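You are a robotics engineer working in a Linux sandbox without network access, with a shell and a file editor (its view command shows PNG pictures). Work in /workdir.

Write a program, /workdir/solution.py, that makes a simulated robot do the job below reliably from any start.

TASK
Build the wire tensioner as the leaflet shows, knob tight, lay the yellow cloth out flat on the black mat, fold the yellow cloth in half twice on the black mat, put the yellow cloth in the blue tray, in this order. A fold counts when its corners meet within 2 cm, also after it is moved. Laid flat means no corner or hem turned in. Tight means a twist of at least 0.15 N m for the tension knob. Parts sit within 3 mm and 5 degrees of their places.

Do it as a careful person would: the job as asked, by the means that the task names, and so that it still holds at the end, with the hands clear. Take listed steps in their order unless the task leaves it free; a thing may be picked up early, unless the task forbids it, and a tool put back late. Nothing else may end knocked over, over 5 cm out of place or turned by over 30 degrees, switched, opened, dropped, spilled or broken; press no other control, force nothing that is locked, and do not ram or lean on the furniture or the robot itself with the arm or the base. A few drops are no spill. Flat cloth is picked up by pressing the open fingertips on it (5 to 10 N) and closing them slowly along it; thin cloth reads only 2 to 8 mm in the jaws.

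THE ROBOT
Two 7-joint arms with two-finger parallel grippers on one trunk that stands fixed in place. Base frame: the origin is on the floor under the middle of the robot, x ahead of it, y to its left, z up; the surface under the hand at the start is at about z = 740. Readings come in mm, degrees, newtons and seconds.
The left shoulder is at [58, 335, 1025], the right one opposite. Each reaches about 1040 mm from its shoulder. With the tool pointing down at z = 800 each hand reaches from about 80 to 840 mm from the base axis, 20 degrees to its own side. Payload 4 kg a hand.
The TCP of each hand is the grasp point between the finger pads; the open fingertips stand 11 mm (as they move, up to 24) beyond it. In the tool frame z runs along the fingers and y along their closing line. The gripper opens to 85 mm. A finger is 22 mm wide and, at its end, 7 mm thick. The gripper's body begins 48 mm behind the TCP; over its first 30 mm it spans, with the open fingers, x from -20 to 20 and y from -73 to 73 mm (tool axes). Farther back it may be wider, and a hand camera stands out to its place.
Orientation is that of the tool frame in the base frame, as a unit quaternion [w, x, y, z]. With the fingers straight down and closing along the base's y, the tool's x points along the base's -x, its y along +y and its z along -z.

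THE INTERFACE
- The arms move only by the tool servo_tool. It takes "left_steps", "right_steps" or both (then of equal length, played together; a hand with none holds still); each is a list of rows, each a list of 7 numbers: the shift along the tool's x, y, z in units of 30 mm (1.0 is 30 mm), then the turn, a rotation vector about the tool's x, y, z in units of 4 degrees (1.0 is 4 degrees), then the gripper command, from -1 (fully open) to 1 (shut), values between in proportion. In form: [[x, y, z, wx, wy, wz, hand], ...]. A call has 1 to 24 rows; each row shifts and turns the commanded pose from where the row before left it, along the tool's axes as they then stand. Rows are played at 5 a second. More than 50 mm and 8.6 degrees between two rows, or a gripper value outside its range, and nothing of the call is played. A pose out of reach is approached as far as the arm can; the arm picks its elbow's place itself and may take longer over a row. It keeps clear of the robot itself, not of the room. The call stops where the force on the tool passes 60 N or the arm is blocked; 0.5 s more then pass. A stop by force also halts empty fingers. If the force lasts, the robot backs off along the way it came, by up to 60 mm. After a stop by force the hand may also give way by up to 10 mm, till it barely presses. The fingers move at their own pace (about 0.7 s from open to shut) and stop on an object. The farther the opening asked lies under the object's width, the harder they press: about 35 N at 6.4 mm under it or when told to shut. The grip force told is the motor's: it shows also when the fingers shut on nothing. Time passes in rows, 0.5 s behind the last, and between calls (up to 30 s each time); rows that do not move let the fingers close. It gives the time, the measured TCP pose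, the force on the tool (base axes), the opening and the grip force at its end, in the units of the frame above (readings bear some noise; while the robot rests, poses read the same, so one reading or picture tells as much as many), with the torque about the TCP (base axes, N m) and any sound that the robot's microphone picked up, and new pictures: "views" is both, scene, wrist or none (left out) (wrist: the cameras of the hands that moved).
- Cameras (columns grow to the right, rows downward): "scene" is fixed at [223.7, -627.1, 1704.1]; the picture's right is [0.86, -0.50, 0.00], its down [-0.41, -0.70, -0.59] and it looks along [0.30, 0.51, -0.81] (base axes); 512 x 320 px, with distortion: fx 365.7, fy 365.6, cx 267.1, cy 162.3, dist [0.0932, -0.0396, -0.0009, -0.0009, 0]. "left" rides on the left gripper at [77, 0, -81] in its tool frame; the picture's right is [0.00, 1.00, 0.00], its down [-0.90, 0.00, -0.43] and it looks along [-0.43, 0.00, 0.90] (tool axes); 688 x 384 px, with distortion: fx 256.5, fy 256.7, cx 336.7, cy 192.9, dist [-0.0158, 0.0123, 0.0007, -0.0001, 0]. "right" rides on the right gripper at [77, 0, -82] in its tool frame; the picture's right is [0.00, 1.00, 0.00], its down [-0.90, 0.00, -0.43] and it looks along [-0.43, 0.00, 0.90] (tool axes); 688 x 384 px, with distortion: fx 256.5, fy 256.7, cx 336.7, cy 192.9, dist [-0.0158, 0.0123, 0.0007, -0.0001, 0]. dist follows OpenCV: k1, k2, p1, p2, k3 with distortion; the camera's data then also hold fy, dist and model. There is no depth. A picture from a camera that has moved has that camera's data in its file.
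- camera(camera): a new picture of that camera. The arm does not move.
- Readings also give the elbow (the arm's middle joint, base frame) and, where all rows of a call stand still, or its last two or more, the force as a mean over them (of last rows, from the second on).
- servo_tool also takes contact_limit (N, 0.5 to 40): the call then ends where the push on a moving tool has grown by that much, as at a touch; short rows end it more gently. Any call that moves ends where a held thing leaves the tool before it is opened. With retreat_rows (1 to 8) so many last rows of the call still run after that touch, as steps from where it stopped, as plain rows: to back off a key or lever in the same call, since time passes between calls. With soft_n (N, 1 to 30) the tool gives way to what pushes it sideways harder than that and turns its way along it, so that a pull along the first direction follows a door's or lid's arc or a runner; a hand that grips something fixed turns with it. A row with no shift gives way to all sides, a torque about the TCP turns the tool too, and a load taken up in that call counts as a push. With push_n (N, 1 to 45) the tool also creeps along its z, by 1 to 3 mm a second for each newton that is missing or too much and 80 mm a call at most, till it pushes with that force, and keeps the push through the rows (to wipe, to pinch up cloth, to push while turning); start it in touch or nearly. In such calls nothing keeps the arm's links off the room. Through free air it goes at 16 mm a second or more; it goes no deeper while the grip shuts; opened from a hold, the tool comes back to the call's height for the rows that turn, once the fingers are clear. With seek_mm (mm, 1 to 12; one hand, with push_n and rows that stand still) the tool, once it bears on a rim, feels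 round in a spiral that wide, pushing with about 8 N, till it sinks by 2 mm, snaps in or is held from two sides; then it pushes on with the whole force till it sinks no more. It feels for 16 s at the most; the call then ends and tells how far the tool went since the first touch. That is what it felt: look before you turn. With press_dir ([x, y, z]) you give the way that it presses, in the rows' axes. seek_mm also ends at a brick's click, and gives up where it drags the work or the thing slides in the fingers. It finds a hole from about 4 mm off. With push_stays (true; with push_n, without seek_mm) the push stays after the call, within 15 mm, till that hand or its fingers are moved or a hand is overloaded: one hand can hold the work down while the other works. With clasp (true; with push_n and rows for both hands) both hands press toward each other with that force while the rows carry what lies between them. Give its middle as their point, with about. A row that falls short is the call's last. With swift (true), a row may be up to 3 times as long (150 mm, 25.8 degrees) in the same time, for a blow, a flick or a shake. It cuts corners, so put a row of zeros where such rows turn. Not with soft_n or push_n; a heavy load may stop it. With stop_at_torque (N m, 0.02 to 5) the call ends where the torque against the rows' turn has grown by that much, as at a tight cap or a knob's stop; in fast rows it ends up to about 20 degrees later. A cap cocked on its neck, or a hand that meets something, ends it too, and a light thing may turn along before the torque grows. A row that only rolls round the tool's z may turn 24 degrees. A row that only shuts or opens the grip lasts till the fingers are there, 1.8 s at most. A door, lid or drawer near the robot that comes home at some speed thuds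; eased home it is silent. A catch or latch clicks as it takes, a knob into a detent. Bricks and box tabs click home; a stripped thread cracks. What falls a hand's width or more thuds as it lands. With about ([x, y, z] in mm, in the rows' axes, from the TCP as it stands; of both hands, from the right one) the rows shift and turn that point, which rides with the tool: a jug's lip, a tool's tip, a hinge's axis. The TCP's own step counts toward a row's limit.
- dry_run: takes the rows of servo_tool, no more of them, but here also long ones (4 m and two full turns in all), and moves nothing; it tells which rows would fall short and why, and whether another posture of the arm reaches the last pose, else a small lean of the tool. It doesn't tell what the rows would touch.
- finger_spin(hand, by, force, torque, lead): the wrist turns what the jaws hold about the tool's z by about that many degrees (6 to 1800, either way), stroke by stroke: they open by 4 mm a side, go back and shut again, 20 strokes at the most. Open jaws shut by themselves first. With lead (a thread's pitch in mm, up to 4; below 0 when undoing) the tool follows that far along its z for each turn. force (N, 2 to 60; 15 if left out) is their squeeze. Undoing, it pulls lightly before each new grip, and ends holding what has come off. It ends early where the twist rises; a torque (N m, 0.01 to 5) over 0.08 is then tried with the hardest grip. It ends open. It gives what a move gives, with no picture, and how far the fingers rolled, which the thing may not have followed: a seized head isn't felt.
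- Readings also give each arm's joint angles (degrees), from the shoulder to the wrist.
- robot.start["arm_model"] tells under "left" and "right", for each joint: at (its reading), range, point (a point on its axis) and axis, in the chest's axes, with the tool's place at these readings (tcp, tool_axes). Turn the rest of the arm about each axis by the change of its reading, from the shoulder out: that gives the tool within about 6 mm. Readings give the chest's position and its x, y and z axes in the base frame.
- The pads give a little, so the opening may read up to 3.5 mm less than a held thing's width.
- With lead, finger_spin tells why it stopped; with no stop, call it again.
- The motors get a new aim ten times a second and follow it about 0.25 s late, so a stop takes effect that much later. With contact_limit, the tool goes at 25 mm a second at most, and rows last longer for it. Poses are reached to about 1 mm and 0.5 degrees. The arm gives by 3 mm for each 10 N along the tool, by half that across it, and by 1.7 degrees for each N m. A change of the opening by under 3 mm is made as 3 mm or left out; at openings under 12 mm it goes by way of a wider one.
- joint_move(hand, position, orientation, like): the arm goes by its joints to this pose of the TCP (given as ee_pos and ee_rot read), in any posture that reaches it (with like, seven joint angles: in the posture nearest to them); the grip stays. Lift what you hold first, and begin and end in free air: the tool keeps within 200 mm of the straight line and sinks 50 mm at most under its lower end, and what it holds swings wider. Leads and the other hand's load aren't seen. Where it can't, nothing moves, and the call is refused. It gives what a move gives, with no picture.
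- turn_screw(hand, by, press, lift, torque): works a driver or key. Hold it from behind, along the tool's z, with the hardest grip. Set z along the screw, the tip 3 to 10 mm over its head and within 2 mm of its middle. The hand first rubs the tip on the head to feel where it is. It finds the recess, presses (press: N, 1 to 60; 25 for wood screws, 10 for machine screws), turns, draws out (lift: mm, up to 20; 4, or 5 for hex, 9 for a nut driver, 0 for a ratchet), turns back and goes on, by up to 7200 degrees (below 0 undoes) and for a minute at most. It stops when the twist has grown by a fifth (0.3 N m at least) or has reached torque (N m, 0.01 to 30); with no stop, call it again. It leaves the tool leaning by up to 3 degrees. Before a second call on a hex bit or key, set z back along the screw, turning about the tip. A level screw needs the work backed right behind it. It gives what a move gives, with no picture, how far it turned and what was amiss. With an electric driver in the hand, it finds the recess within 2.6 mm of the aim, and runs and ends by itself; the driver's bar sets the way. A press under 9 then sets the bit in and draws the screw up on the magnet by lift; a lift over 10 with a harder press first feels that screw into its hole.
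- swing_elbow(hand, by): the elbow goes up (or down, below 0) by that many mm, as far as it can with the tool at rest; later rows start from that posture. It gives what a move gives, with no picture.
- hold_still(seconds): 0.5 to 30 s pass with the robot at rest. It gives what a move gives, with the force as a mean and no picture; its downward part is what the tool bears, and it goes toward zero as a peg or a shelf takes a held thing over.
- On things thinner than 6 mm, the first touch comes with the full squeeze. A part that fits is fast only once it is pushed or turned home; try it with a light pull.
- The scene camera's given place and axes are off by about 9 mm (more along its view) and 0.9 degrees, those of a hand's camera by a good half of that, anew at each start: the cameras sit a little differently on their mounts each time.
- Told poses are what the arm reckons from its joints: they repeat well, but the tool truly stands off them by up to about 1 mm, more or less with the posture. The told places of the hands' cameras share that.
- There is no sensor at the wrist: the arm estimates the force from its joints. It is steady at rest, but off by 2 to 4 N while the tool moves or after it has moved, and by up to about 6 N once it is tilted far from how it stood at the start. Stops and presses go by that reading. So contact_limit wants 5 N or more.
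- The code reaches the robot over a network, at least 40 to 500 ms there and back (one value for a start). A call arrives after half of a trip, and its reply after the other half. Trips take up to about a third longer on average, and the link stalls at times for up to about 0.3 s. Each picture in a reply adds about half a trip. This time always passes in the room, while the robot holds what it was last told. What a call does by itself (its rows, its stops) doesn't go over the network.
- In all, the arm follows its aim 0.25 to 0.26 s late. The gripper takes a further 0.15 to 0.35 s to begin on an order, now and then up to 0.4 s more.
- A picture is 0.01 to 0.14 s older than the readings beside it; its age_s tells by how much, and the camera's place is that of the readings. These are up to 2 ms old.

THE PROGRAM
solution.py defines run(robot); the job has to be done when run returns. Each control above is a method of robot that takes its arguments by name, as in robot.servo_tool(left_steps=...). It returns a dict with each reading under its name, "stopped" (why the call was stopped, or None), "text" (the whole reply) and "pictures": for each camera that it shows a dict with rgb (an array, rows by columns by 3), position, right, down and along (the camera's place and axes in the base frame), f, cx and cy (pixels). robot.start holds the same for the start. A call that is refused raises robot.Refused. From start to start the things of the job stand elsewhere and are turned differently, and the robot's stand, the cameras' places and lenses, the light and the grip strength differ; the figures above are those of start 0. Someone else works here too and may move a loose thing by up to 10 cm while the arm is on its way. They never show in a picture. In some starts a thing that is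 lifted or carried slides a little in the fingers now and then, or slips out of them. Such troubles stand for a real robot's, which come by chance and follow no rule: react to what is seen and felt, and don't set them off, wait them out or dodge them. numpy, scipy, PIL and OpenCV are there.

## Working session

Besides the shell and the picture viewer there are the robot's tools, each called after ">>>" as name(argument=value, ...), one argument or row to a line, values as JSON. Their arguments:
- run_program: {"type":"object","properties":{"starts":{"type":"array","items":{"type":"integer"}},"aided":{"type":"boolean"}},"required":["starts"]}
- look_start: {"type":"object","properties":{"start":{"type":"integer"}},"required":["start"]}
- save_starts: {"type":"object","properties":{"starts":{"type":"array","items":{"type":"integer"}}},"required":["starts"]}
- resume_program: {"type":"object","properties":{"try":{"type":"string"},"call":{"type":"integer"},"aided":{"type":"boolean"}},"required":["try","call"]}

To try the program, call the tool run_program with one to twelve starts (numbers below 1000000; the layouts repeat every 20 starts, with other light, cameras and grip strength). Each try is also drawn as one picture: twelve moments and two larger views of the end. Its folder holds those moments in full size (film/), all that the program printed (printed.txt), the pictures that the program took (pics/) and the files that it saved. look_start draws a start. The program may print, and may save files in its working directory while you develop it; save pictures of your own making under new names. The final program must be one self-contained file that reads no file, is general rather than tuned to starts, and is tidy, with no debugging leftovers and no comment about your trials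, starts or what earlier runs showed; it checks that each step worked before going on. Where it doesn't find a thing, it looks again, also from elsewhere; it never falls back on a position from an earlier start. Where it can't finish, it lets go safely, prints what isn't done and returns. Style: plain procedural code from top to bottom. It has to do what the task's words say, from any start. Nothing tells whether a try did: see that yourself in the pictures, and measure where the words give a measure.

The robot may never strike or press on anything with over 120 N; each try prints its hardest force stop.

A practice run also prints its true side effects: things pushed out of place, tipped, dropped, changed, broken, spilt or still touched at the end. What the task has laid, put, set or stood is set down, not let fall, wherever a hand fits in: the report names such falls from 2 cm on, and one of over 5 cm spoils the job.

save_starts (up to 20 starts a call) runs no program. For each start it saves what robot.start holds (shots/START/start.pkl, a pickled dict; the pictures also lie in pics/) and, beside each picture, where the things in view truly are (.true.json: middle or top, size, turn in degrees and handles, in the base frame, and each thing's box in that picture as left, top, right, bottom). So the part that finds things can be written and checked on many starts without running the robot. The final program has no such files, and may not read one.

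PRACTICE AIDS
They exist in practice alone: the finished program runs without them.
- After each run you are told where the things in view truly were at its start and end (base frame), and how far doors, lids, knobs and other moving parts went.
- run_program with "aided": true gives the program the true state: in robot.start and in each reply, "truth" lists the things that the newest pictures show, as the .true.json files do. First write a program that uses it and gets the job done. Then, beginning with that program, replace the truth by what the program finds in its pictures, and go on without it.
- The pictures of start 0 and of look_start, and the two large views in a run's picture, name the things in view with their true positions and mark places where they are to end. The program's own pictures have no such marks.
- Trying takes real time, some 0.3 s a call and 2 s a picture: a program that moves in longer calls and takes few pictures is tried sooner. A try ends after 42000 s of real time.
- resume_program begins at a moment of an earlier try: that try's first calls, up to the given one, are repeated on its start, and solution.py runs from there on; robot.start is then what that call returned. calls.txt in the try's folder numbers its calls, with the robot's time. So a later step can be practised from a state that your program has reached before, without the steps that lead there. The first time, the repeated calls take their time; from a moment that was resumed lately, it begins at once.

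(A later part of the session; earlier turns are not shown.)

View /workdir/tmp/all_right0.png

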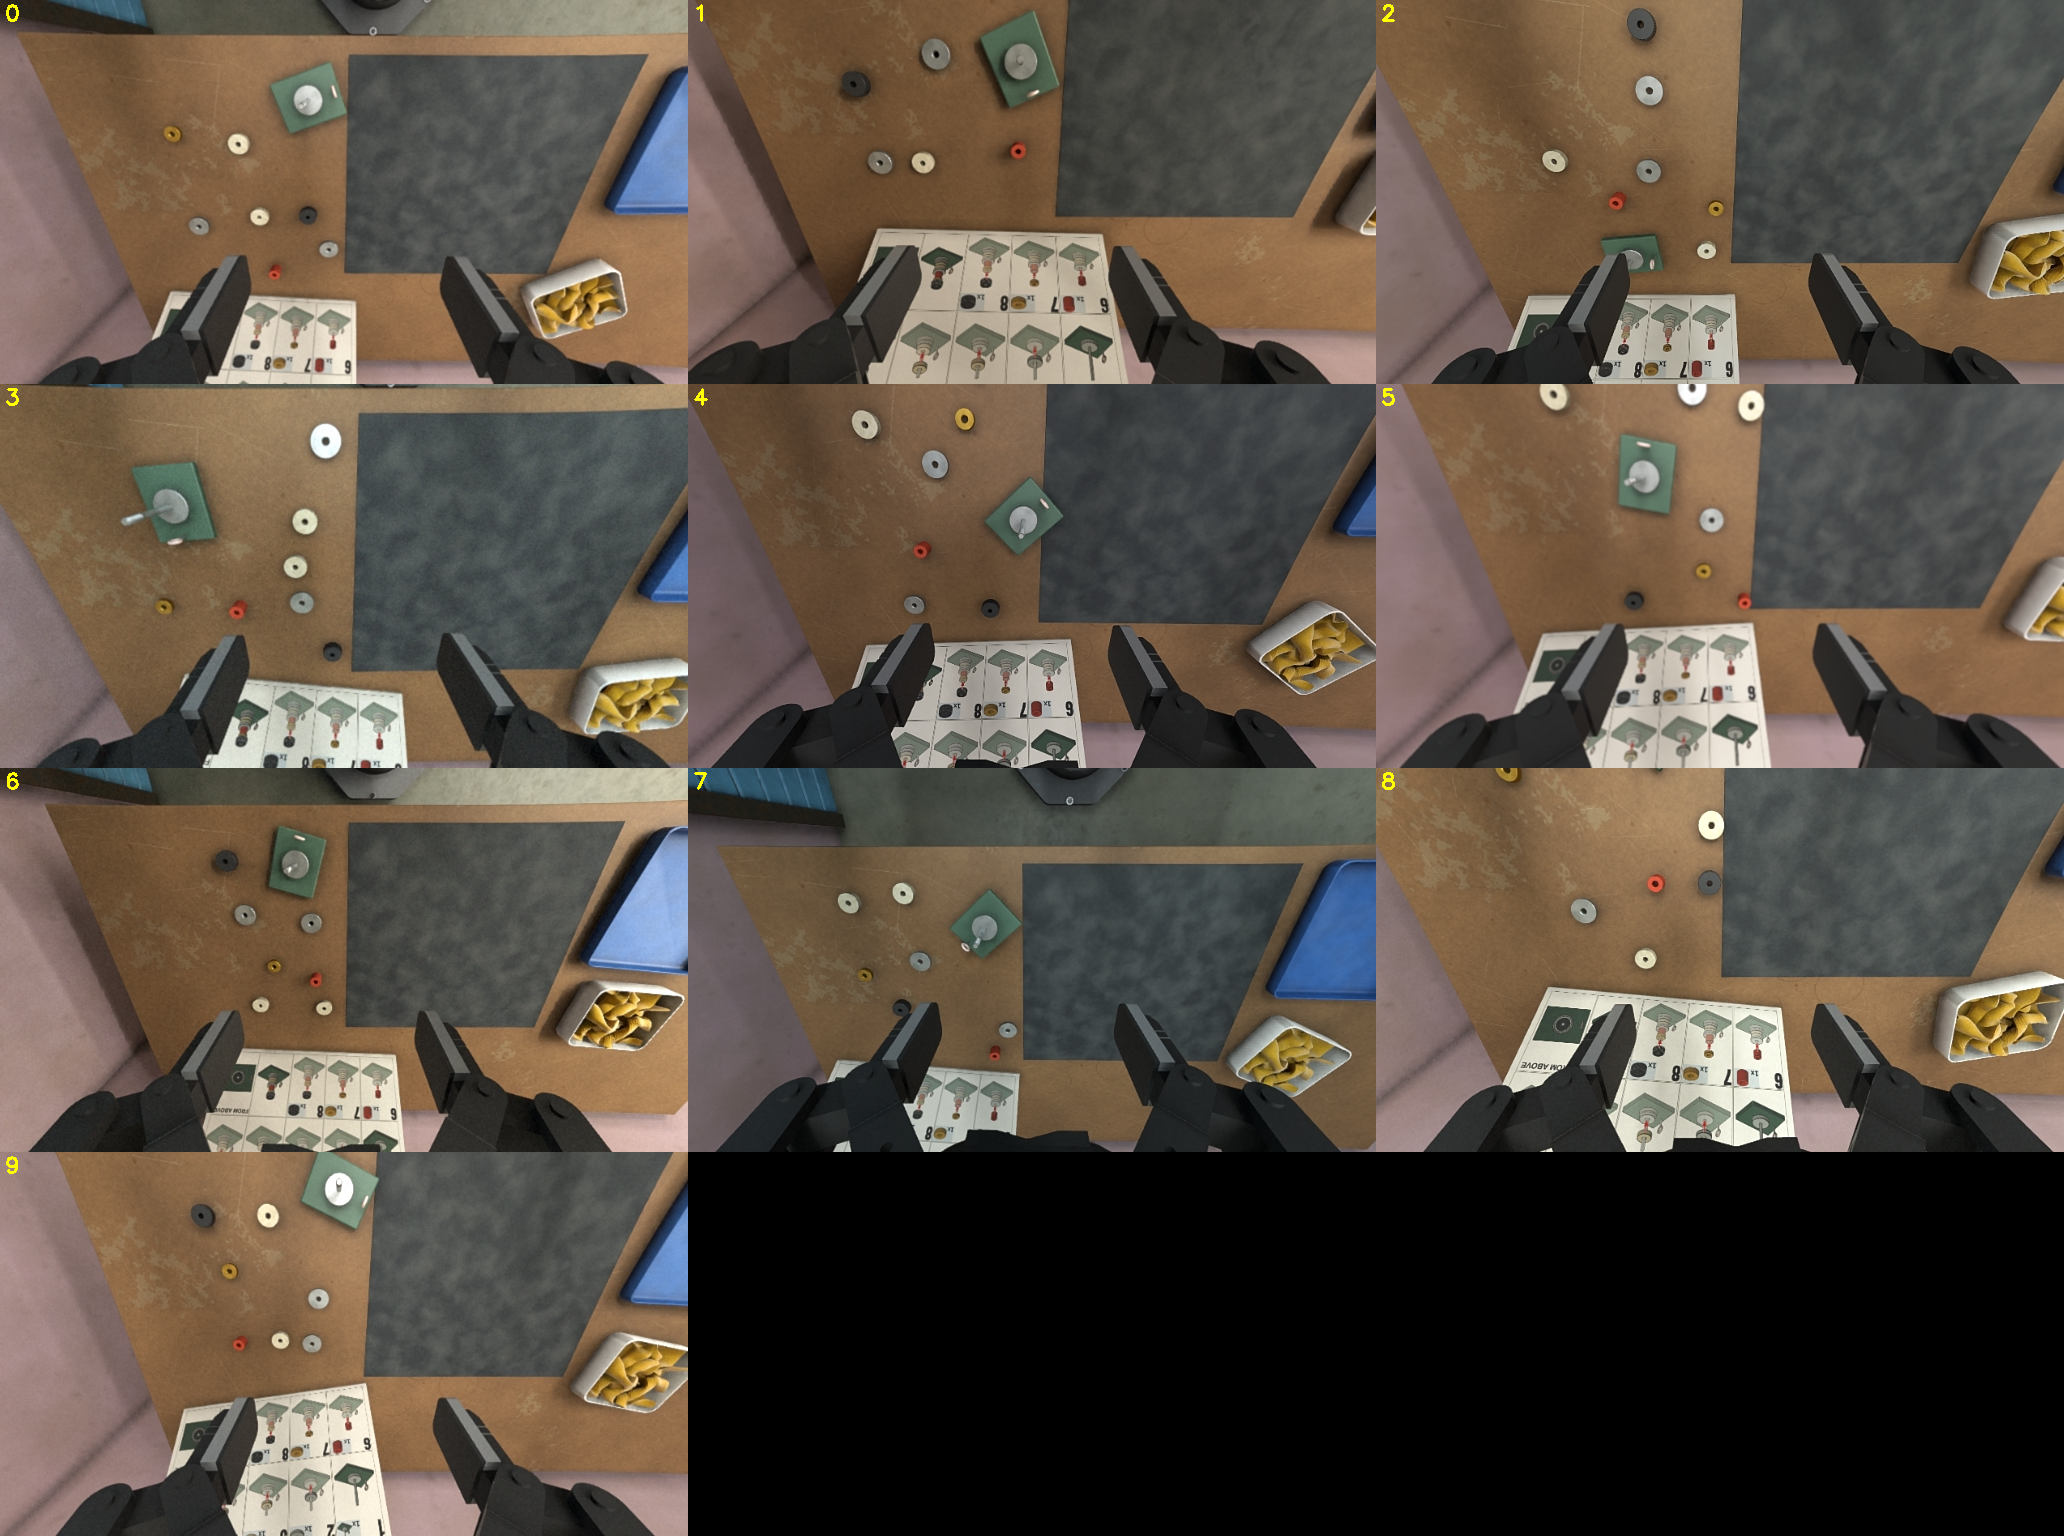

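```bash
cd /workdir && python3 -c "
import json,pickle,numpy as np
from scipy.spatial.transform import Rotation as Ro
np.set_printoptions(precision=3,suppress=True,linewidth=200)
for i in range(20):
    s=pickle.load(open(f'shots/{i}/start.pkl','rb'))
    for h in ['left','right']:
        p=s['pictures'][h]; q=s[h+'_ee_rot']; R=Ro.from_quat([*q[1:],q[0]]).as_matrix()
        print(i,h[0],p['rgb'].shape[:2],p['f'],p['cx'],p['cy'],p['dist'][:2],(R.T@(p['position']-s[h+'_ee_pos'])).round(1),(R.T@p['along']).round(2),s[h+'_joint angles'])
"

```

```text
0 l (384, 688) 256.5 336.7 192.9 [-0.016  0.012] [ 78.   -0.3 -81.3] [-0.43  0.    0.9 ] [-25.8, 21.4, -48.5, 87.1, 16.2, 78.8, 156.2]
0 r (384, 688) 256.5 336.7 192.9 [-0.016  0.012] [ 78.3   0.2 -81.2] [-0.43  0.    0.9 ] [4.0, 19.1, -34.1, 77.4, 10.6, 86.6, 142.8]
1 l (384, 688) 256.5 336.7 192.9 [-0.016  0.012] [ 78.   -0.4 -81.2] [-0.43 -0.    0.9 ] [-12.5, 29.8, -48.1, 80.0, 22.2, 79.8, 144.4]
1 r (384, 688) 256.5 336.7 192.9 [-0.016  0.012] [ 78.1   0.2 -81.9] [-0.43 -0.    0.9 ] [-25.3, 30.6, -64.7, 78.7, 27.4, 87.4, 142.7]
2 l (384, 688) 256.5 336.7 192.9 [-0.016  0.012] [ 78.1  -0.5 -81.1] [-0.43 -0.    0.9 ] [-21.0, 24.8, -47.3, 88.2, 18.6, 75.2, 151.6]
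2 r (384, 688) 256.5 336.7 192.9 [-0.016  0.012] [ 78.2   0.1 -81.3] [-0.43 -0.    0.9 ] [-12.9, 27.9, -46.5, 79.2, 20.1, 81.3, 146.7]
3 l (384, 688) 256.5 336.7 192.9 [-0.016  0.012] [ 78.   -0.6 -81.1] [-0.43  0.    0.9 ] [-10.6, 32.5, -50.4, 77.8, 24.7, 80.8, 140.9]
3 r (384, 688) 256.5 336.7 192.9 [-0.016  0.012] [ 78.1   0.3 -81.4] [-0.43 -0.    0.9 ] [-14.7, 31.2, -52.2, 80.8, 24.6, 79.8, 142.2]
4 l (384, 688) 256.5 336.7 192.9 [-0.016  0.012] [ 78.   -0.5 -81.1] [-0.43 -0.    0.9 ] [0.7, 10.5, -23.2, 90.4, 4.2, 79.9, 155.7]
4 r (384, 688) 256.5 336.7 192.9 [-0.016  0.012] [ 78.3   0.6 -81.4] [-0.43 -0.    0.9 ] [-2.5, 19.1, -40.0, 83.9, 12.3, 81.4, 142.3]
5 l (384, 688) 256.5 336.7 192.9 [-0.016  0.012] [ 77.9  -0.2 -81. ] [-0.43 -0.    0.9 ] [6.7, 19.0, -31.4, 73.8, 9.7, 89.9, 143.3]
5 r (384, 688) 256.5 336.7 192.9 [-0.016  0.012] [ 78.2  -0.2 -81.8] [-0.43 -0.    0.9 ] [-39.7, 28.0, -73.0, 84.4, 26.7, 87.0, 147.2]
6 l (384, 688) 256.5 336.7 192.9 [-0.016  0.012] [ 78.1  -0.4 -81.2] [-0.43  0.    0.9 ] [-6.0, 20.4, -24.9, 86.6, 8.7, 75.0, 160.3]
6 r (384, 688) 256.5 336.7 192.9 [-0.016  0.012] [ 78.3   0.  -81.5] [-0.43  0.    0.9 ] [4.7, 17.5, -31.4, 74.3, 9.1, 90.7, 145.2]
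7 l (384, 688) 256.5 336.7 192.9 [-0.016  0.012] [ 78.2  -0.6 -81.2] [-0.43 -0.    0.9 ] [-32.3, 24.8, -78.3, 87.0, 24.3, 87.8, 134.3]
7 r (384, 688) 256.5 336.7 192.9 [-0.016  0.012] [ 78.1   0.3 -81.5] [-0.43 -0.    0.9 ] [-7.6, 18.1, -44.6, 83.0, 12.7, 84.0, 143.1]
8 l (384, 688) 256.5 336.7 192.9 [-0.016  0.012] [ 77.9  -0.4 -81. ] [-0.43  0.    0.9 ] [1.7, 10.5, -22.6, 87.3, 4.0, 83.1, 155.5]
8 r (384, 688) 256.5 336.7 192.9 [-0.016  0.012] [ 78.1   0.1 -81.3] [-0.43  0.    0.9 ] [-8.0, 29.5, -44.3, 75.5, 20.3, 82.9, 145.0]
9 l (384, 688) 256.5 336.7 192.9 [-0.016  0.012] [ 78.1  -0.4 -81.2] [-0.43 -0.    0.9 ] [-1.9, 21.8, -43.7, 81.6, 15.0, 82.4, 138.5]
9 r (384, 688) 256.5 336.7 192.9 [-0.016  0.012] [ 78.1   0.1 -81.5] [-0.43 -0.    0.9 ] [120.9, -31.0, 83.3, 84.3, 31.1, 98.3, 146.2]
10 l (384, 688) 256.5 336.7 192.9 [-0.016  0.012] [ 78.1  -0.5 -81. ] [-0.43  0.    0.9 ] [-4.3, 12.1, -32.7, 80.7, 6.5, 89.1, 152.2]
10 r (384, 688) 256.5 336.7 192.9 [-0.016  0.012] [ 78.2  -0.  -81.3] [-0.43  0.    0.9 ] [-2.4, 15.2, -35.8, 77.7, 8.9, 90.0, 147.7]
11 l (384, 688) 256.5 336.7 192.9 [-0.016  0.012] [ 77.8  -0.3 -81.3] [-0.43  0.    0.9 ] [-18.0, 35.4, -62.2, 79.9, 31.1, 82.9, 136.7]
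11 r (384, 688) 256.5 336.7 192.9 [-0.016  0.012] [ 78.3   0.3 -81.6] [-0.43  0.    0.9 ] [-16.7, 30.1, -53.6, 79.7, 24.0, 82.2, 143.6]
12 l (384, 688) 256.5 336.7 192.9 [-0.016  0.012] [ 77.9  -0.4 -81.2] [-0.43 -0.    0.9 ] [-6.8, 25.5, -35.6, 79.1, 14.7, 80.1, 151.2]
12 r (384, 688) 256.5 336.7 192.9 [-0.016  0.012] [ 78.1   0.4 -81.4] [-0.43 -0.    0.9 ] [-18.1, 15.4, -50.1, 89.7, 11.9, 80.4, 147.0]
13 l (384, 688) 256.5 336.7 192.9 [-0.016  0.012] [ 78.1  -0.7 -80.8] [-0.43  0.    0.9 ] [2.9, 5.5, -14.7, 86.3, 1.4, 88.4, 162.4]
13 r (384, 688) 256.5 336.7 192.9 [-0.016  0.012] [ 78.3  -0.2 -81.4] [-0.43 -0.    0.9 ] [4.9, 22.6, -35.1, 84.8, 13.1, 76.8, 139.0]
14 l (384, 688) 256.5 336.7 192.9 [-0.016  0.012] [ 78.   -0.2 -81. ] [-0.43 -0.    0.9 ] [13.5, 21.3, -24.8, 79.1, 8.8, 81.6, 141.9]
14 r (384, 688) 256.5 336.7 192.9 [-0.016  0.012] [ 78.1  -0.  -81.7] [-0.43  0.    0.9 ] [-49.8, 4.9, -1.6, 92.9, 0.2, 82.1, -131.7]
15 l (384, 688) 256.5 336.7 192.9 [-0.016  0.012] [ 77.8  -0.3 -80.6] [-0.43 -0.    0.9 ] [13.2, 21.0, -24.5, 80.1, 8.7, 80.8, 142.3]
15 r (384, 688) 256.5 336.7 192.9 [-0.016  0.012] [ 78.3   0.  -81.5] [-0.43  0.    0.9 ] [-37.9, 34.3, -80.8, 83.4, 33.8, 90.3, 139.2]
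16 l (384, 688) 256.5 336.7 192.9 [-0.016  0.012] [ 78.   -0.4 -81.5] [-0.43  0.    0.9 ] [-15.4, 27.2, -48.5, 79.1, 20.2, 82.6, 147.5]
16 r (384, 688) 256.5 336.7 192.9 [-0.016  0.012] [ 78.4   0.2 -81.6] [-0.43  0.    0.9 ] [-8.3, 15.6, -42.7, 78.1, 10.4, 90.2, 146.7]
17 l (384, 688) 256.5 336.7 192.9 [-0.016  0.012] [ 78.   -0.5 -81.4] [-0.43  0.    0.9 ] [-3.0, 17.5, -39.2, 81.2, 11.0, 85.2, 144.3]
17 r (384, 688) 256.5 336.7 192.9 [-0.016  0.012] [ 78.2  -0.1 -81.7] [-0.43  0.    0.9 ] [-26.7, 32.0, -65.8, 82.7, 28.9, 83.8, 141.2]
18 l (384, 688) 256.5 336.7 192.9 [-0.016  0.012] [ 78.   -0.6 -81. ] [-0.43 -0.    0.9 ] [-32.0, 24.6, -57.2, 91.0, 21.2, 75.9, 151.9]
18 r (384, 688) 256.5 336.7 192.9 [-0.016  0.012] [ 78.2  -0.2 -81.5] [-0.43 -0.    0.9 ] [35.0, 16.7, -9.0, 88.8, 2.6, 74.7, 135.5]
19 l (384, 688) 256.5 336.7 192.9 [-0.016  0.012] [ 77.9  -0.3 -81.1] [-0.43 -0.    0.9 ] [8.0, 14.7, -23.0, 75.7, 5.7, 90.8, 149.8]
19 r (384, 688) 256.5 336.7 192.9 [-0.016  0.012] [ 78.1  -0.2 -81.6] [-0.43  0.    0.9 ] [-25.9, 27.7, -58.5, 84.2, 23.6, 81.3, 146.8]
```

```bash
mkdir -p /workdir/dev && cd /workdir/dev && cat > lib0.py <<'EOF'
import numpy as np, cv2, pickle, time
from scipy.spatial.transform import Rotation as Rot
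np.set_printoptions(precision=1, suppress=True, linewidth=200)
S = {}
def upd(r):
    S['last'] = r
    for h in ('left','right'):
        if h+'_ee_pos' in r:
            q = r[h+'_ee_rot']
            S[h] = (np.array(r[h+'_ee_pos'],float), Rot.from_quat([*q[1:], q[0]]).as_matrix())
    return r
def init(robot):
    S['robot']=robot; upd(robot.start); S['grip']={'left':-1.0,'right':-1.0}; S['n']=0
def down(yaw=0, pitch=0, roll=0):
    base = np.diag([-1.,1,-1])
    return Rot.from_euler('z',yaw,degrees=True).as_matrix() @ Rot.from_euler('y',-pitch,degrees=True).as_matrix() @ Rot.from_euler('x',roll,degrees=True).as_matrix() @ base
def rows_to(p0,R0,p1,R1,g,step=40,turn=8,n=None):
    rv = Rot.from_matrix(R0.T@R1).as_rotvec()
    if n is None:
        n = max(1,int(np.ceil(max(np.linalg.norm(p1-p0)/step, np.degrees(np.linalg.norm(rv))/turn))))
    rows=[]
    for i in range(n):
        R = R0 @ Rot.from_rotvec(rv*i/n).as_matrix()
        rows.append([*(R.T@(p1-p0)/n/30), *(np.degrees(rv)/n/4), g])
    return [[float(v) for v in r] for r in rows]
def move(h,p,R=None,g=None,step=40,views=None,**kw):
    p0,R0=S[h]
    if R is None: R=R0
    if g is not None: S['grip'][h]=g
    rows=rows_to(p0,R0,np.array(p,float),R,S['grip'][h],step)
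    while rows:
        k=dict(kw)
        if views and len(rows)<=24: k['views']=views
        r=upd(S['robot'].servo_tool(**{h+'_steps':rows[:24]},**k)); rows=rows[24:]
        if r['stopped']: print('stopped',r['stopped']); break
    return r
def snap(cam,name):
    r=upd(S['robot'].camera(camera=cam))
    pic=r['pictures'][cam]
    pickle.dump({'pic':pic,'pose':S.get(cam),'truth':r.get('truth')},open(name+'.pkl','wb'))
    cv2.imwrite(name+'.png',pic['rgb'][...,::-1])
    return pic
EOF
cat > e1.py <<'EOF'
def run(robot):
    init(robot)
    T={}
    for t in robot.start['truth'] if isinstance(robot.start['truth'],list) else robot.start['truth']['things']:
        T.setdefault(t['name'],[]).append(t)
    print(T.keys())
    lf=np.array(T['tensioner leaflet'][0]['centre'])
    t0=time.time()
    for i,(dy,dz) in enumerate([(0,0),(100,0),(-100,0)]):
        R=down(0,25)
        p=lf+np.array([-120 if dy else -180,dy,130 if dy else 160])
        r=move('right',p,R)
        print(r['text']); print(p,time.time()-t0)
        snap('right',f'leaf{i}')
    foot=np.array(T['tensioner foot'][0]['centre'])
    move('right',[foot[0],foot[1],1000],down())
    r=move('right',[foot[0],foot[1],880],down()); snap('right','foot0')
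    r=move('right',[foot[0]-60,foot[1],880],down(0,30)); snap('right','foot1')
    move('right',[foot[0],foot[1],900],down())
    k=0
    for n in ['pressure disc','felt pad','buffer sleeve','thrust collar','tension knob']:
        c=np.array(T[n][0]['centre'])
        move('right',[c[0],c[1],900],down())
        r=move('right',[c[0]+10,c[1],800],down()); snap('right',f'part{k}'); k+=1
        print(r['right_ee_pos'],c)
        move('right',[c[0],c[1],900],down())
    c=np.array(T['yellow cloth'][0]['centre'])
    move('left',[c[0]-20,c[1],870],down()); snap('left','cloth0')
    print(time.time()-t0)
EOF
cat lib0.py e1.py > ../solution.py
```

```text
(no output)
```

>>> run_program(
  starts=[1],
  aided=true,
)

```text
start 1: the program ran to its end; ended at 42 s after 34 calls; force stops 0; side effects: none; picture: runs/002_start1/film.png
truly, at the start (base frame, mm): tensioner foot middle [402.0, -233.0, 791.0], turned -157.0 degrees; pressure disc middle [393.0, -350.0, 744.0], turned 137.0 degrees; felt pad middle [288.0, -354.0, 745.0], turned 46.0 degrees; felt pad middle [550.0, -394.0, 745.0], turned 79.0 degrees; pressure disc middle [550.0, -464.0, 744.0], turned 156.0 degrees; buffer sleeve middle [527.0, -237.0, 751.0], turned 157.0 degrees; thrust collar middle [288.0, -413.0, 744.0], turned -134.0 degrees; tension knob middle [431.0, -470.0, 748.0], turned 67.0 degrees; yellow cloth middle [593.0, 425.0, 760.0], its own corners [[636.0, 494.0, 781.0], [523.0, 507.0, 745.0], [524.0, 354.0, 776.0], [641.0, 344.0, 745.0]], 24% lying open; black mat top [445.0, 50.0, 742.0], turned -90.0 degrees; tray top [377.0, 417.0, 744.0], turned -89.0 degrees; white tub middle [592.0, 426.0, 760.0], turned -90.0 degrees; tensioner leaflet middle [781.0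, -292.0, 873.0], turned -92.0 degrees; blue tray middle [377.0, 417.0, 752.0], turned -89.0 degrees
truly, at the end (base frame, mm): tensioner foot middle [402.0, -233.0, 791.0], turned -157.0 degrees; pressure disc middle [393.0, -350.0, 744.0], turned 137.0 degrees; felt pad middle [288.0, -354.0, 745.0], turned 46.0 degrees; felt pad middle [550.0, -394.0, 745.0], turned 79.0 degrees; pressure disc middle [550.0, -464.0, 744.0], turned 156.0 degrees; buffer sleeve middle [527.0, -237.0, 751.0], turned 157.0 degrees; thrust collar middle [288.0, -413.0, 744.0], turned -134.0 degrees; tension knob middle [431.0, -470.0, 748.0], turned 67.0 degrees; yellow cloth middle [593.0, 425.0, 760.0], its own corners [[636.0, 494.0, 781.0], [523.0, 507.0, 745.0], [524.0, 354.0, 776.0], [641.0, 344.0, 745.0]], 24% lying open; black mat top [445.0, 50.0, 742.0], turned -90.0 degrees; tray top [377.0, 417.0, 744.0], turned -89.0 degrees; white tub middle [592.0, 426.0, 760.0], turned -90.0 degrees; blue tray middle [377.0, 417.0, 752.0], turned -89.0 degrees; tensioner leaflet middle [781.0, -292.0, 873.0], turned -92.0 degrees
0.03, -0.09]
left_finger_gap: 85.1
left_gripper_force: 0.1
left_joint angles: [-12.5, 29.8, -48.1, 80.0, 22.2, 79.8, 144.4]
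left_elbow: [258.9, 382.1, 1392.0]
right_ee_pos: [600.3, -291.6, 1033.1]
right_ee_rot: [0.215, 0.001, 0.977, -0.001]
right_force: [1.1, 0.7, -0.3]
right_ft_torque: [0.14, 0.2, -0.28]
right_finger_gap: 85.1
right_gripper_force: 0.2
right_joint angles: [-35.8, 28.4, -62.0, 93.4, 41.4, 53.5, 142.2]
right_elbow: [213.1, -450.9, 1397.9]
right joints allow a turn about the tool's z of: [360.0, -50.0]
chest position: [-0.0, -0.0, 1024.7]
chest axes: [[1.0, 0.0, 0.0], [0.0, 1.0, 0.0], [0.0, 0.0, 1.0]]
[ 601. -292. 1033.] 0.8072054386138916
time_s: 3.3
left_ee_pos: [507.4, 196.4, 1030.0]
left_ee_rot: [0.001, 0.0, 1.0, 0.0]
left_force: [0.1, 0.1, -0.6]
left_ft_torque: [0.04, 0.02, -0.03]
left_finger_gap: 85.1
left_gripper_force: 0.1
left_joint angles: [-12.5, 29.8, -48.1, 80.0, 22.2, 79.8, 144.4]
left_elbow: [258.1, 381.9, 1392.0]
right_ee_pos: [661.4, -192.1, 1002.5]
right_ee_rot: [0.217, 0.0, 0.976, -0.001]
right_force: [0.8, -1.4, -0.2]
right_ft_torque: [0.36, 0.11, 0.0]
right_finger_gap: 85.1
right_gripper_force: 0.1
right_joint angles: [-13.4, 37.7, -52.6, 82.0, 49.5, 57.2, 130.9]
right_elbow: [304.0, -396.0, 1361.0]
right joints allow a turn about the tool's z of: [360.0, -50.0]
chest position: [-0.0, -0.0, 1024.7]
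chest axes: [[1.0, 0.0001, 0.0], [-0.0001, 1.0, 0.0], [0.0, 0.0, 1.0]]
[ 661. -192. 1003.] 2.130039930343628
time_s: 5.1
left_ee_pos: [507.4, 196.2, 1029.9]
left_ee_rot: [0.001, 0.0, 1.0, 0.0]
left_force: [0.1, -0.1, -0.6]
left_ft_torque: [0.05, 0.0, -0.02]
left_finger_gap: 85.1
left_gripper_force: 0.0
left_joint angles: [-12.5, 29.8, -48.1, 80.0, 22.1, 79.8, 144.4]
left_elbow: [259.1, 382.0, 1391.8]
right_ee_pos: [662.3, -392.7, 1004.0]
right_ee_rot: [0.218, 0.0, 0.976, 0.002]
right_force: [0.4, 0.3, 0.7]
right_ft_torque: [0.19, 0.14, -0.12]
right_finger_gap: 85.1
right_gripper_force: 0.1
right_joint angles: [-41.8, 38.7, -60.2, 85.0, 44.8, 52.8, 154.1]
right_elbow: [247.1, -509.2, 1357.1]
right joints allow a turn about the tool's z of: [360.0, -30.0]
chest position: [-0.0, -0.0, 1024.7]
chest axes: [[1.0, -0.0001, 0.0], [0.0001, 1.0, 0.0], [0.0, 0.0, 1.0]]
[ 661. -392. 1003.] 3.4194247722625732
[402.6, -350.6, 799.8] [ 393. -350.  744.]
[298.1, -352.9, 800.4] [ 288. -354.  745.]
[536.3, -237.2, 799.9] [ 527. -237.  751.]
[298.2, -414.6, 801.6] [ 288. -413.  744.]
[440.3, -469.6, 800.2] [ 431. -470.  748.]
25.665186166763306
```

```bash
cd /workdir && ls runs/002_start1 runs/002_start1/film; head -20 runs/002_start1/calls.txt | cut -c1-250; cat > dev/mont.py <<'EOF'
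import sys, cv2, numpy as np
def mont(files, out, cols=2, scale=1.0, rot=False, crop=None):
    ims=[]
    for f in files:
        im=cv2.imread(f) if isinstance(f,str) else f
        if crop: im=im[crop[1]:crop[3],crop[0]:crop[2]]
        if rot: im=im[::-1,::-1]
        im=cv2.resize(im,None,fx=scale,fy=scale,interpolation=cv2.INTER_CUBIC if scale>1 else cv2.INTER_AREA)
        if isinstance(f,str): cv2.putText(im,f.split('/')[-1][:-4],(3,14),0,0.5,(0,255,255),1)
        ims.append(im)
    H=max(i.shape[0] for i in ims); W=max(i.shape[1] for i in ims)
    ims=[cv2.copyMakeBorder(i,0,H-i.shape[0],0,W-i.shape[1],cv2.BORDER_CONSTANT) for i in ims]
    while len(ims)%cols: ims.append(np.zeros_like(ims[0]))
    cv2.imwrite(out,np.vstack([np.hstack(ims[r:r+cols]) for r in range(0,len(ims),cols)]))
if __name__=='__main__':
    import argparse
    a=argparse.ArgumentParser(); a.add_argument('files',nargs='+'); a.add_argument('-o',default='/workdir/tmp/m.png'); a.add_argument('-c',type=int,default=2); a.add_argument('-s',type=float,default=1); a.add_argument('-r',action='store_true'); a.add_argument('--crop',type=int,nargs=4)
    a=a.parse_args(); mont(a.files,a.o,a.c,a.s,a.r,a.crop)
EOF
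cd runs/002_start1; python3 ../../dev/mont.py leaf0.png leaf1.png leaf2.png -c 1 -s 2 -r
```

```text
runs/002_start1:
calls.txt
cloth0.pkl
cloth0.png
film
film.png
foot0.pkl
foot0.png
foot1.pkl
foot1.png
leaf0.pkl
leaf0.png
leaf1.pkl
leaf1.png
leaf2.pkl
leaf2.png
part0.pkl
part0.png
part1.pkl
part1.png
part2.pkl
part2.png
part3.pkl
part3.png
part4.pkl
part4.png
pics
printed.txt
solution.py

runs/002_start1/film:
00_0s.png
01_5s.png
02_5s.png
03_11s.png
04_16s.png
05_21s.png
06_21s.png
07_27s.png
08_33s.png
09_39s.png
10_39s.png
11_42s.png
1 1.5 s servo_tool
2 1.6 s camera
3 3.3 s servo_tool
4 3.4 s camera
5 5.1 s servo_tool
6 5.2 s camera
7 7.6 s servo_tool
8 8.8 s servo_tool
9 8.9 s camera
10 10.8 s servo_tool
11 11.0 s camera
12 12.9 s servo_tool
13 14.2 s servo_tool
14 16.2 s servo_tool
15 16.5 s camera
16 18.6 s servo_tool
17 19.9 s servo_tool
18 21.4 s servo_tool
19 21.5 s camera
20 22.9 s servo_tool
```

View /workdir/tmp/m.png

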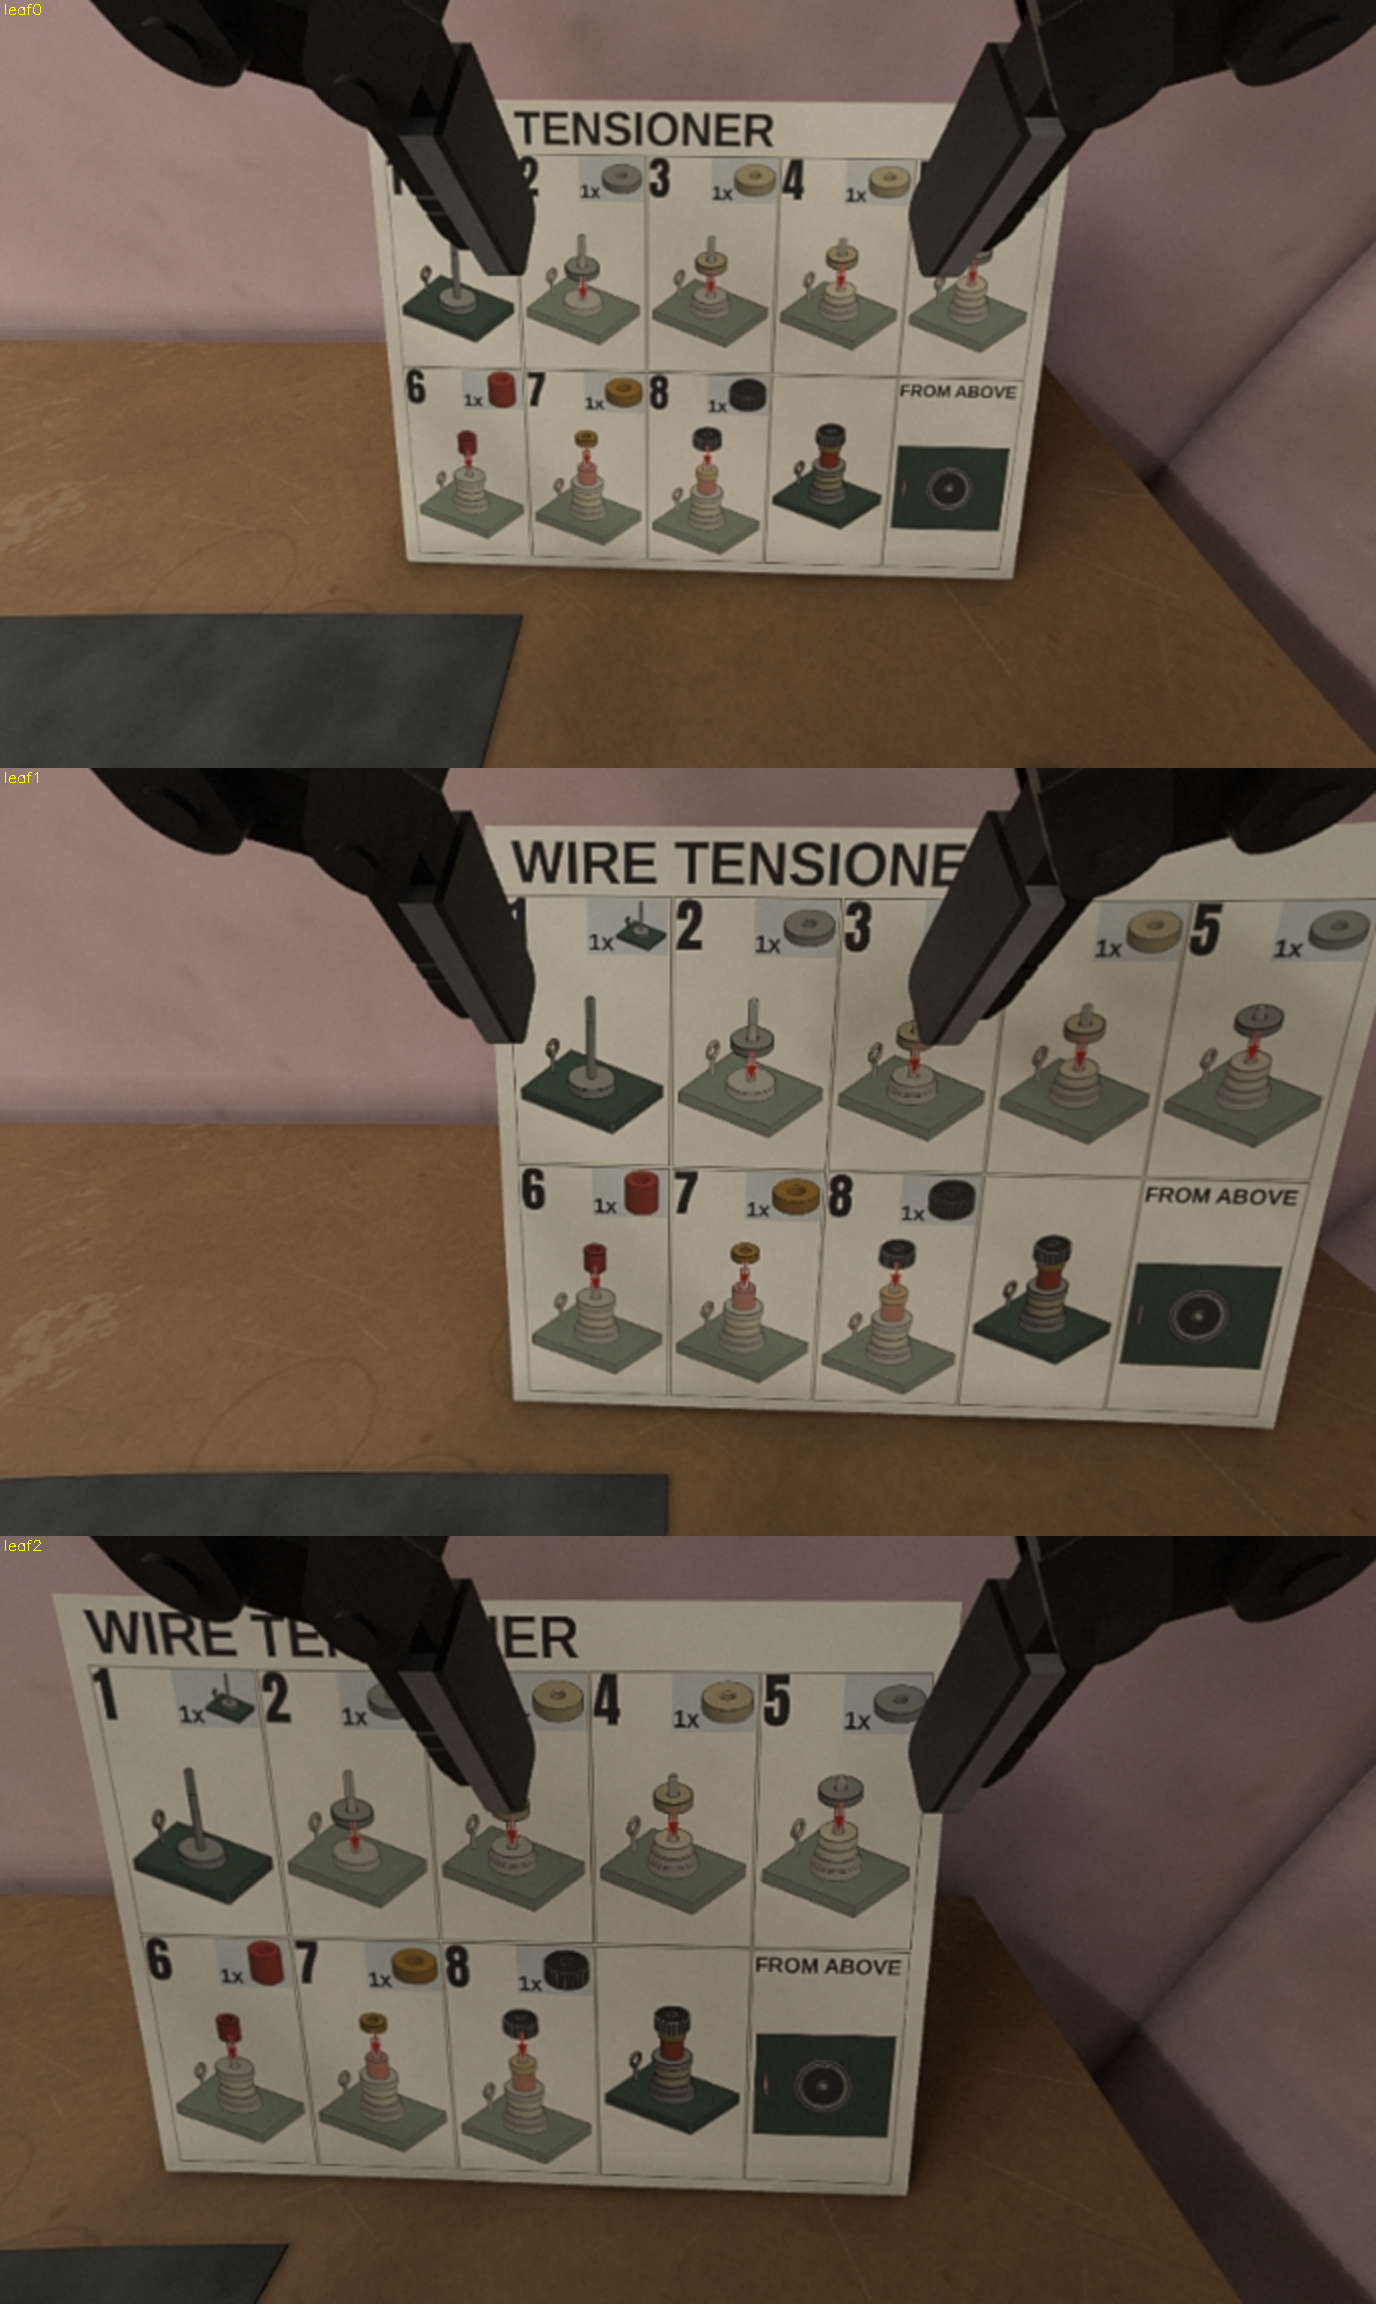

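```bash
cd /workdir/runs/002_start1; python3 ../../dev/mont.py foot0.png foot1.png part0.png part1.png part2.png part3.png part4.png cloth0.png -c 2 -s 1.2
```

```text
(no output)
```

View /workdir/tmp/m.png

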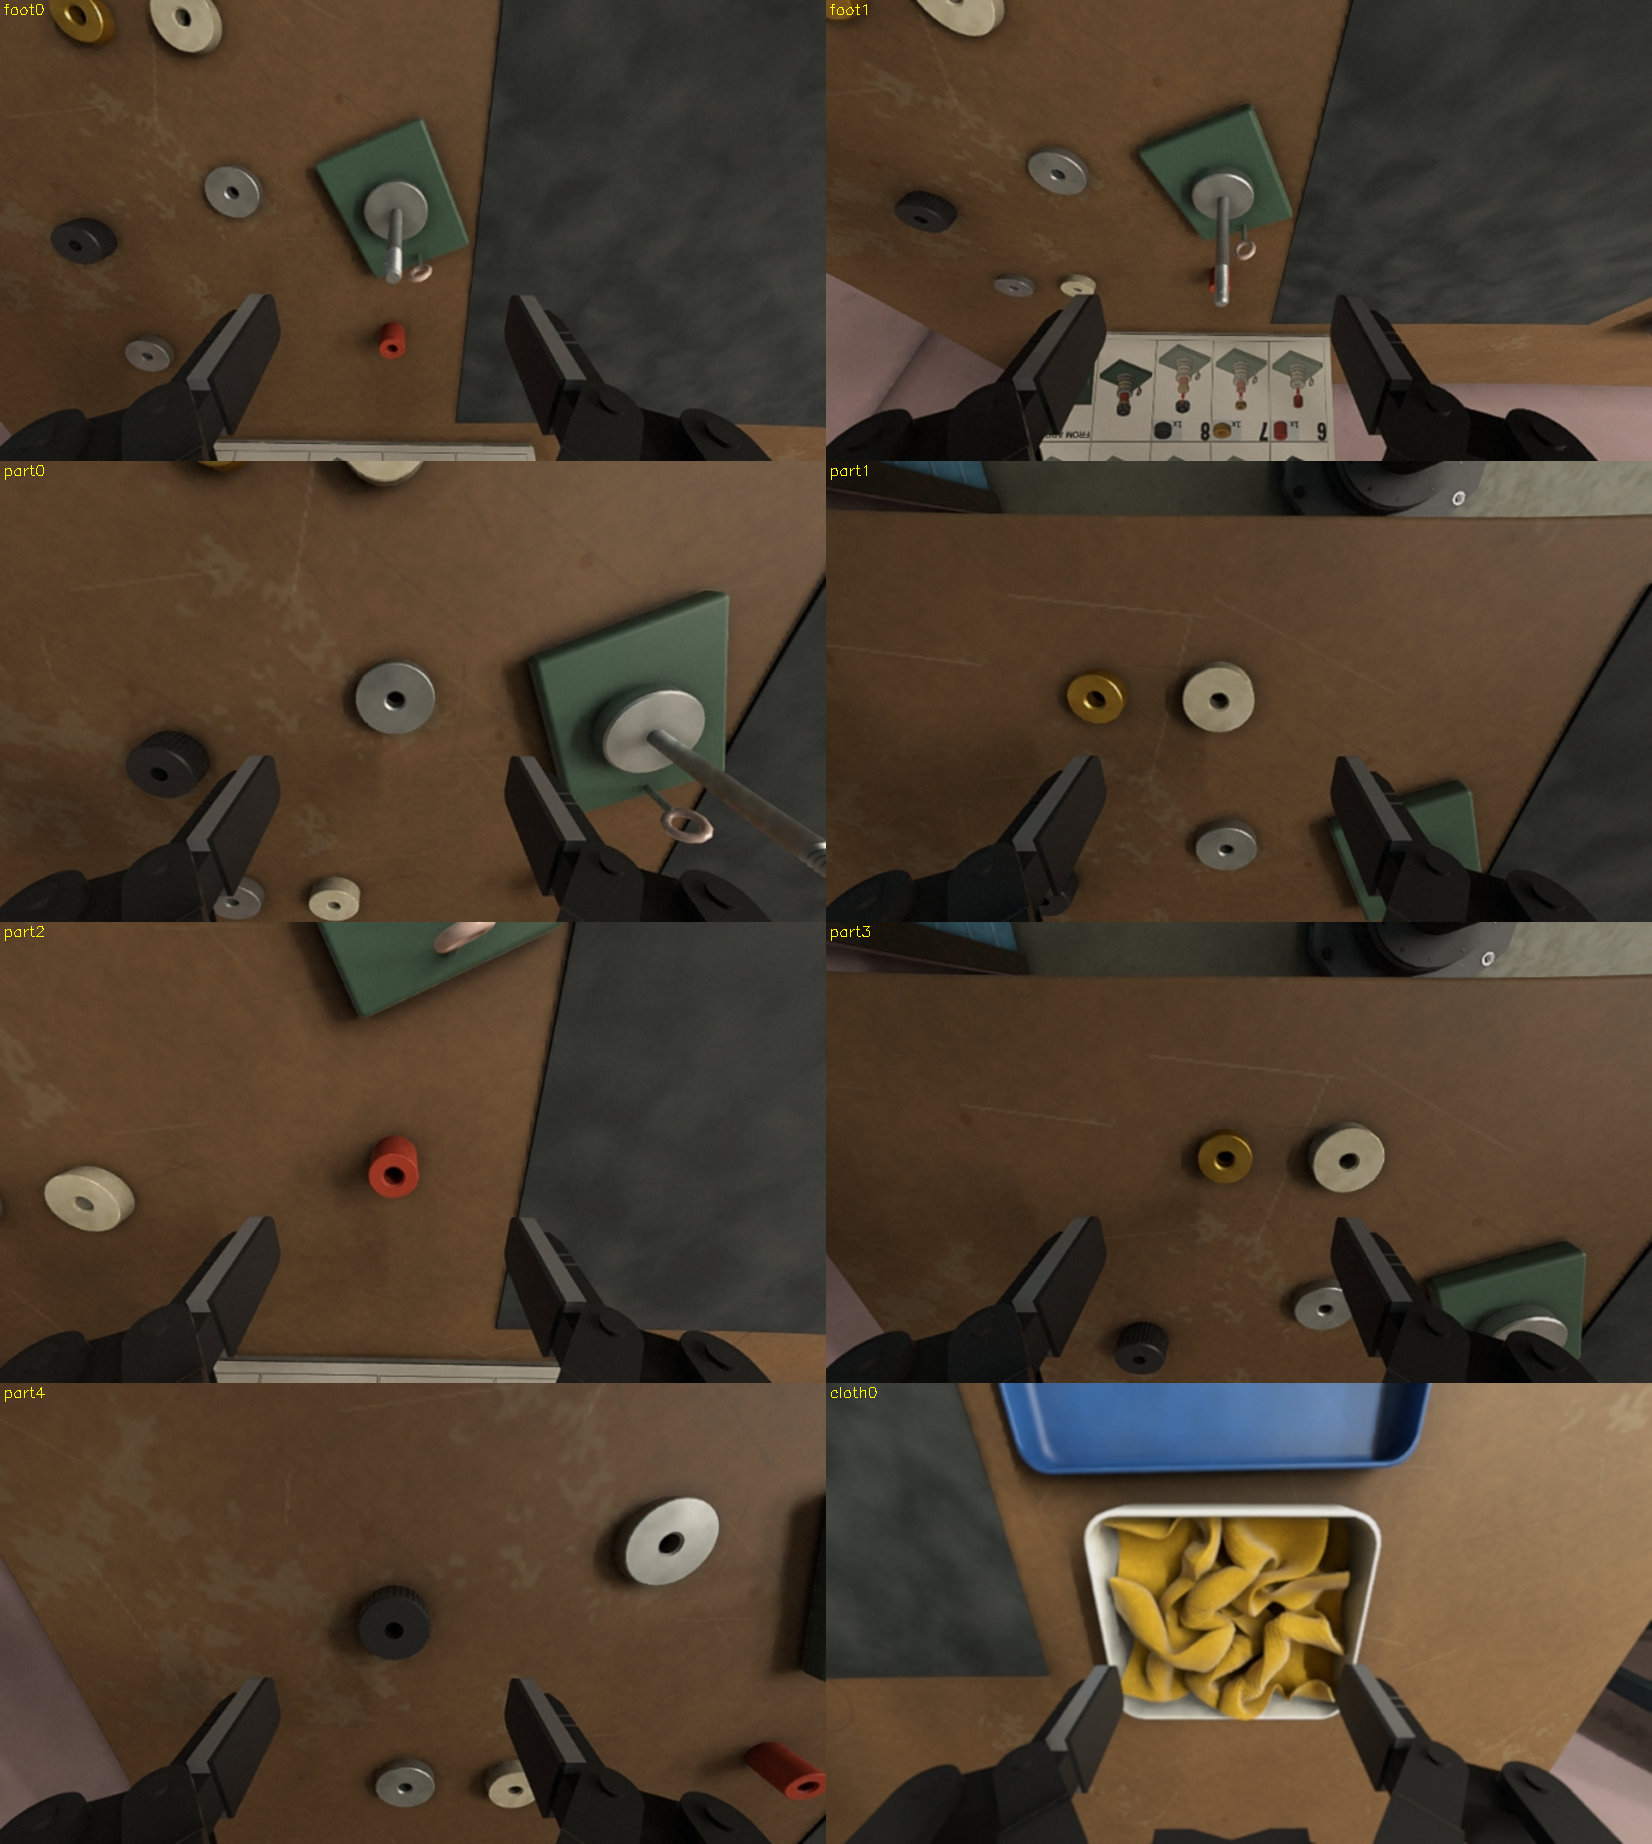

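```bash
cd /workdir/dev && cat > e2.py <<'EOF'
def run(robot):
    init(robot)
    h='left'
    move(h,[450,100,800],down())
    for k in range(4):
        r=upd(robot.servo_tool(left_steps=[[0,0,0,0,0,0,-1]]*2)); print('still',r['left_ee_pos'],r['left_ee_rot'],r['left_force'])
    for k in range(3):
        r=upd(robot.servo_tool(left_steps=[[0.01,0,0,0,0,0,-1]])); print('0.3mm',r['left_ee_pos'])
    for g in [-1,-0.6,-0.3,0,0.2,0.4,0.6,0.8,1]:
        move(h,[450,100,775],down(),g=g)
        r=upd(robot.servo_tool(left_steps=[[0,0,0,0,0,0,g]]*3))
        f0=r['left_force']
        r=move(h,[450,100,745],down(),step=2,contact_limit=6)
        a=(r['left_ee_pos'],r['left_force'])
        r=upd(robot.hold_still(seconds=0.6))
        print(g,r['left_finger_gap'],r['left_gripper_force'],f0,a,r['left_ee_pos'],r['left_force'])
        if g in(-1,0.2,1): snap('left',f'g{g}')
    print(r['text']); print(list(r.keys()))
    move(h,[450,100,850],down())
    print(robot.dry_run(left_steps=[[0,0,0,0,0,45,1]]))
    print(robot.dry_run(left_steps=[[0,0,0,0,0,-45,1]]))
    r=upd(robot.joint_move(hand='left',position=[450,100,900],orientation=[0,1,0,0])); print(r['text'])
EOF
cat lib0.py e2.py > ../solution.py
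```

```text
(no output)
```

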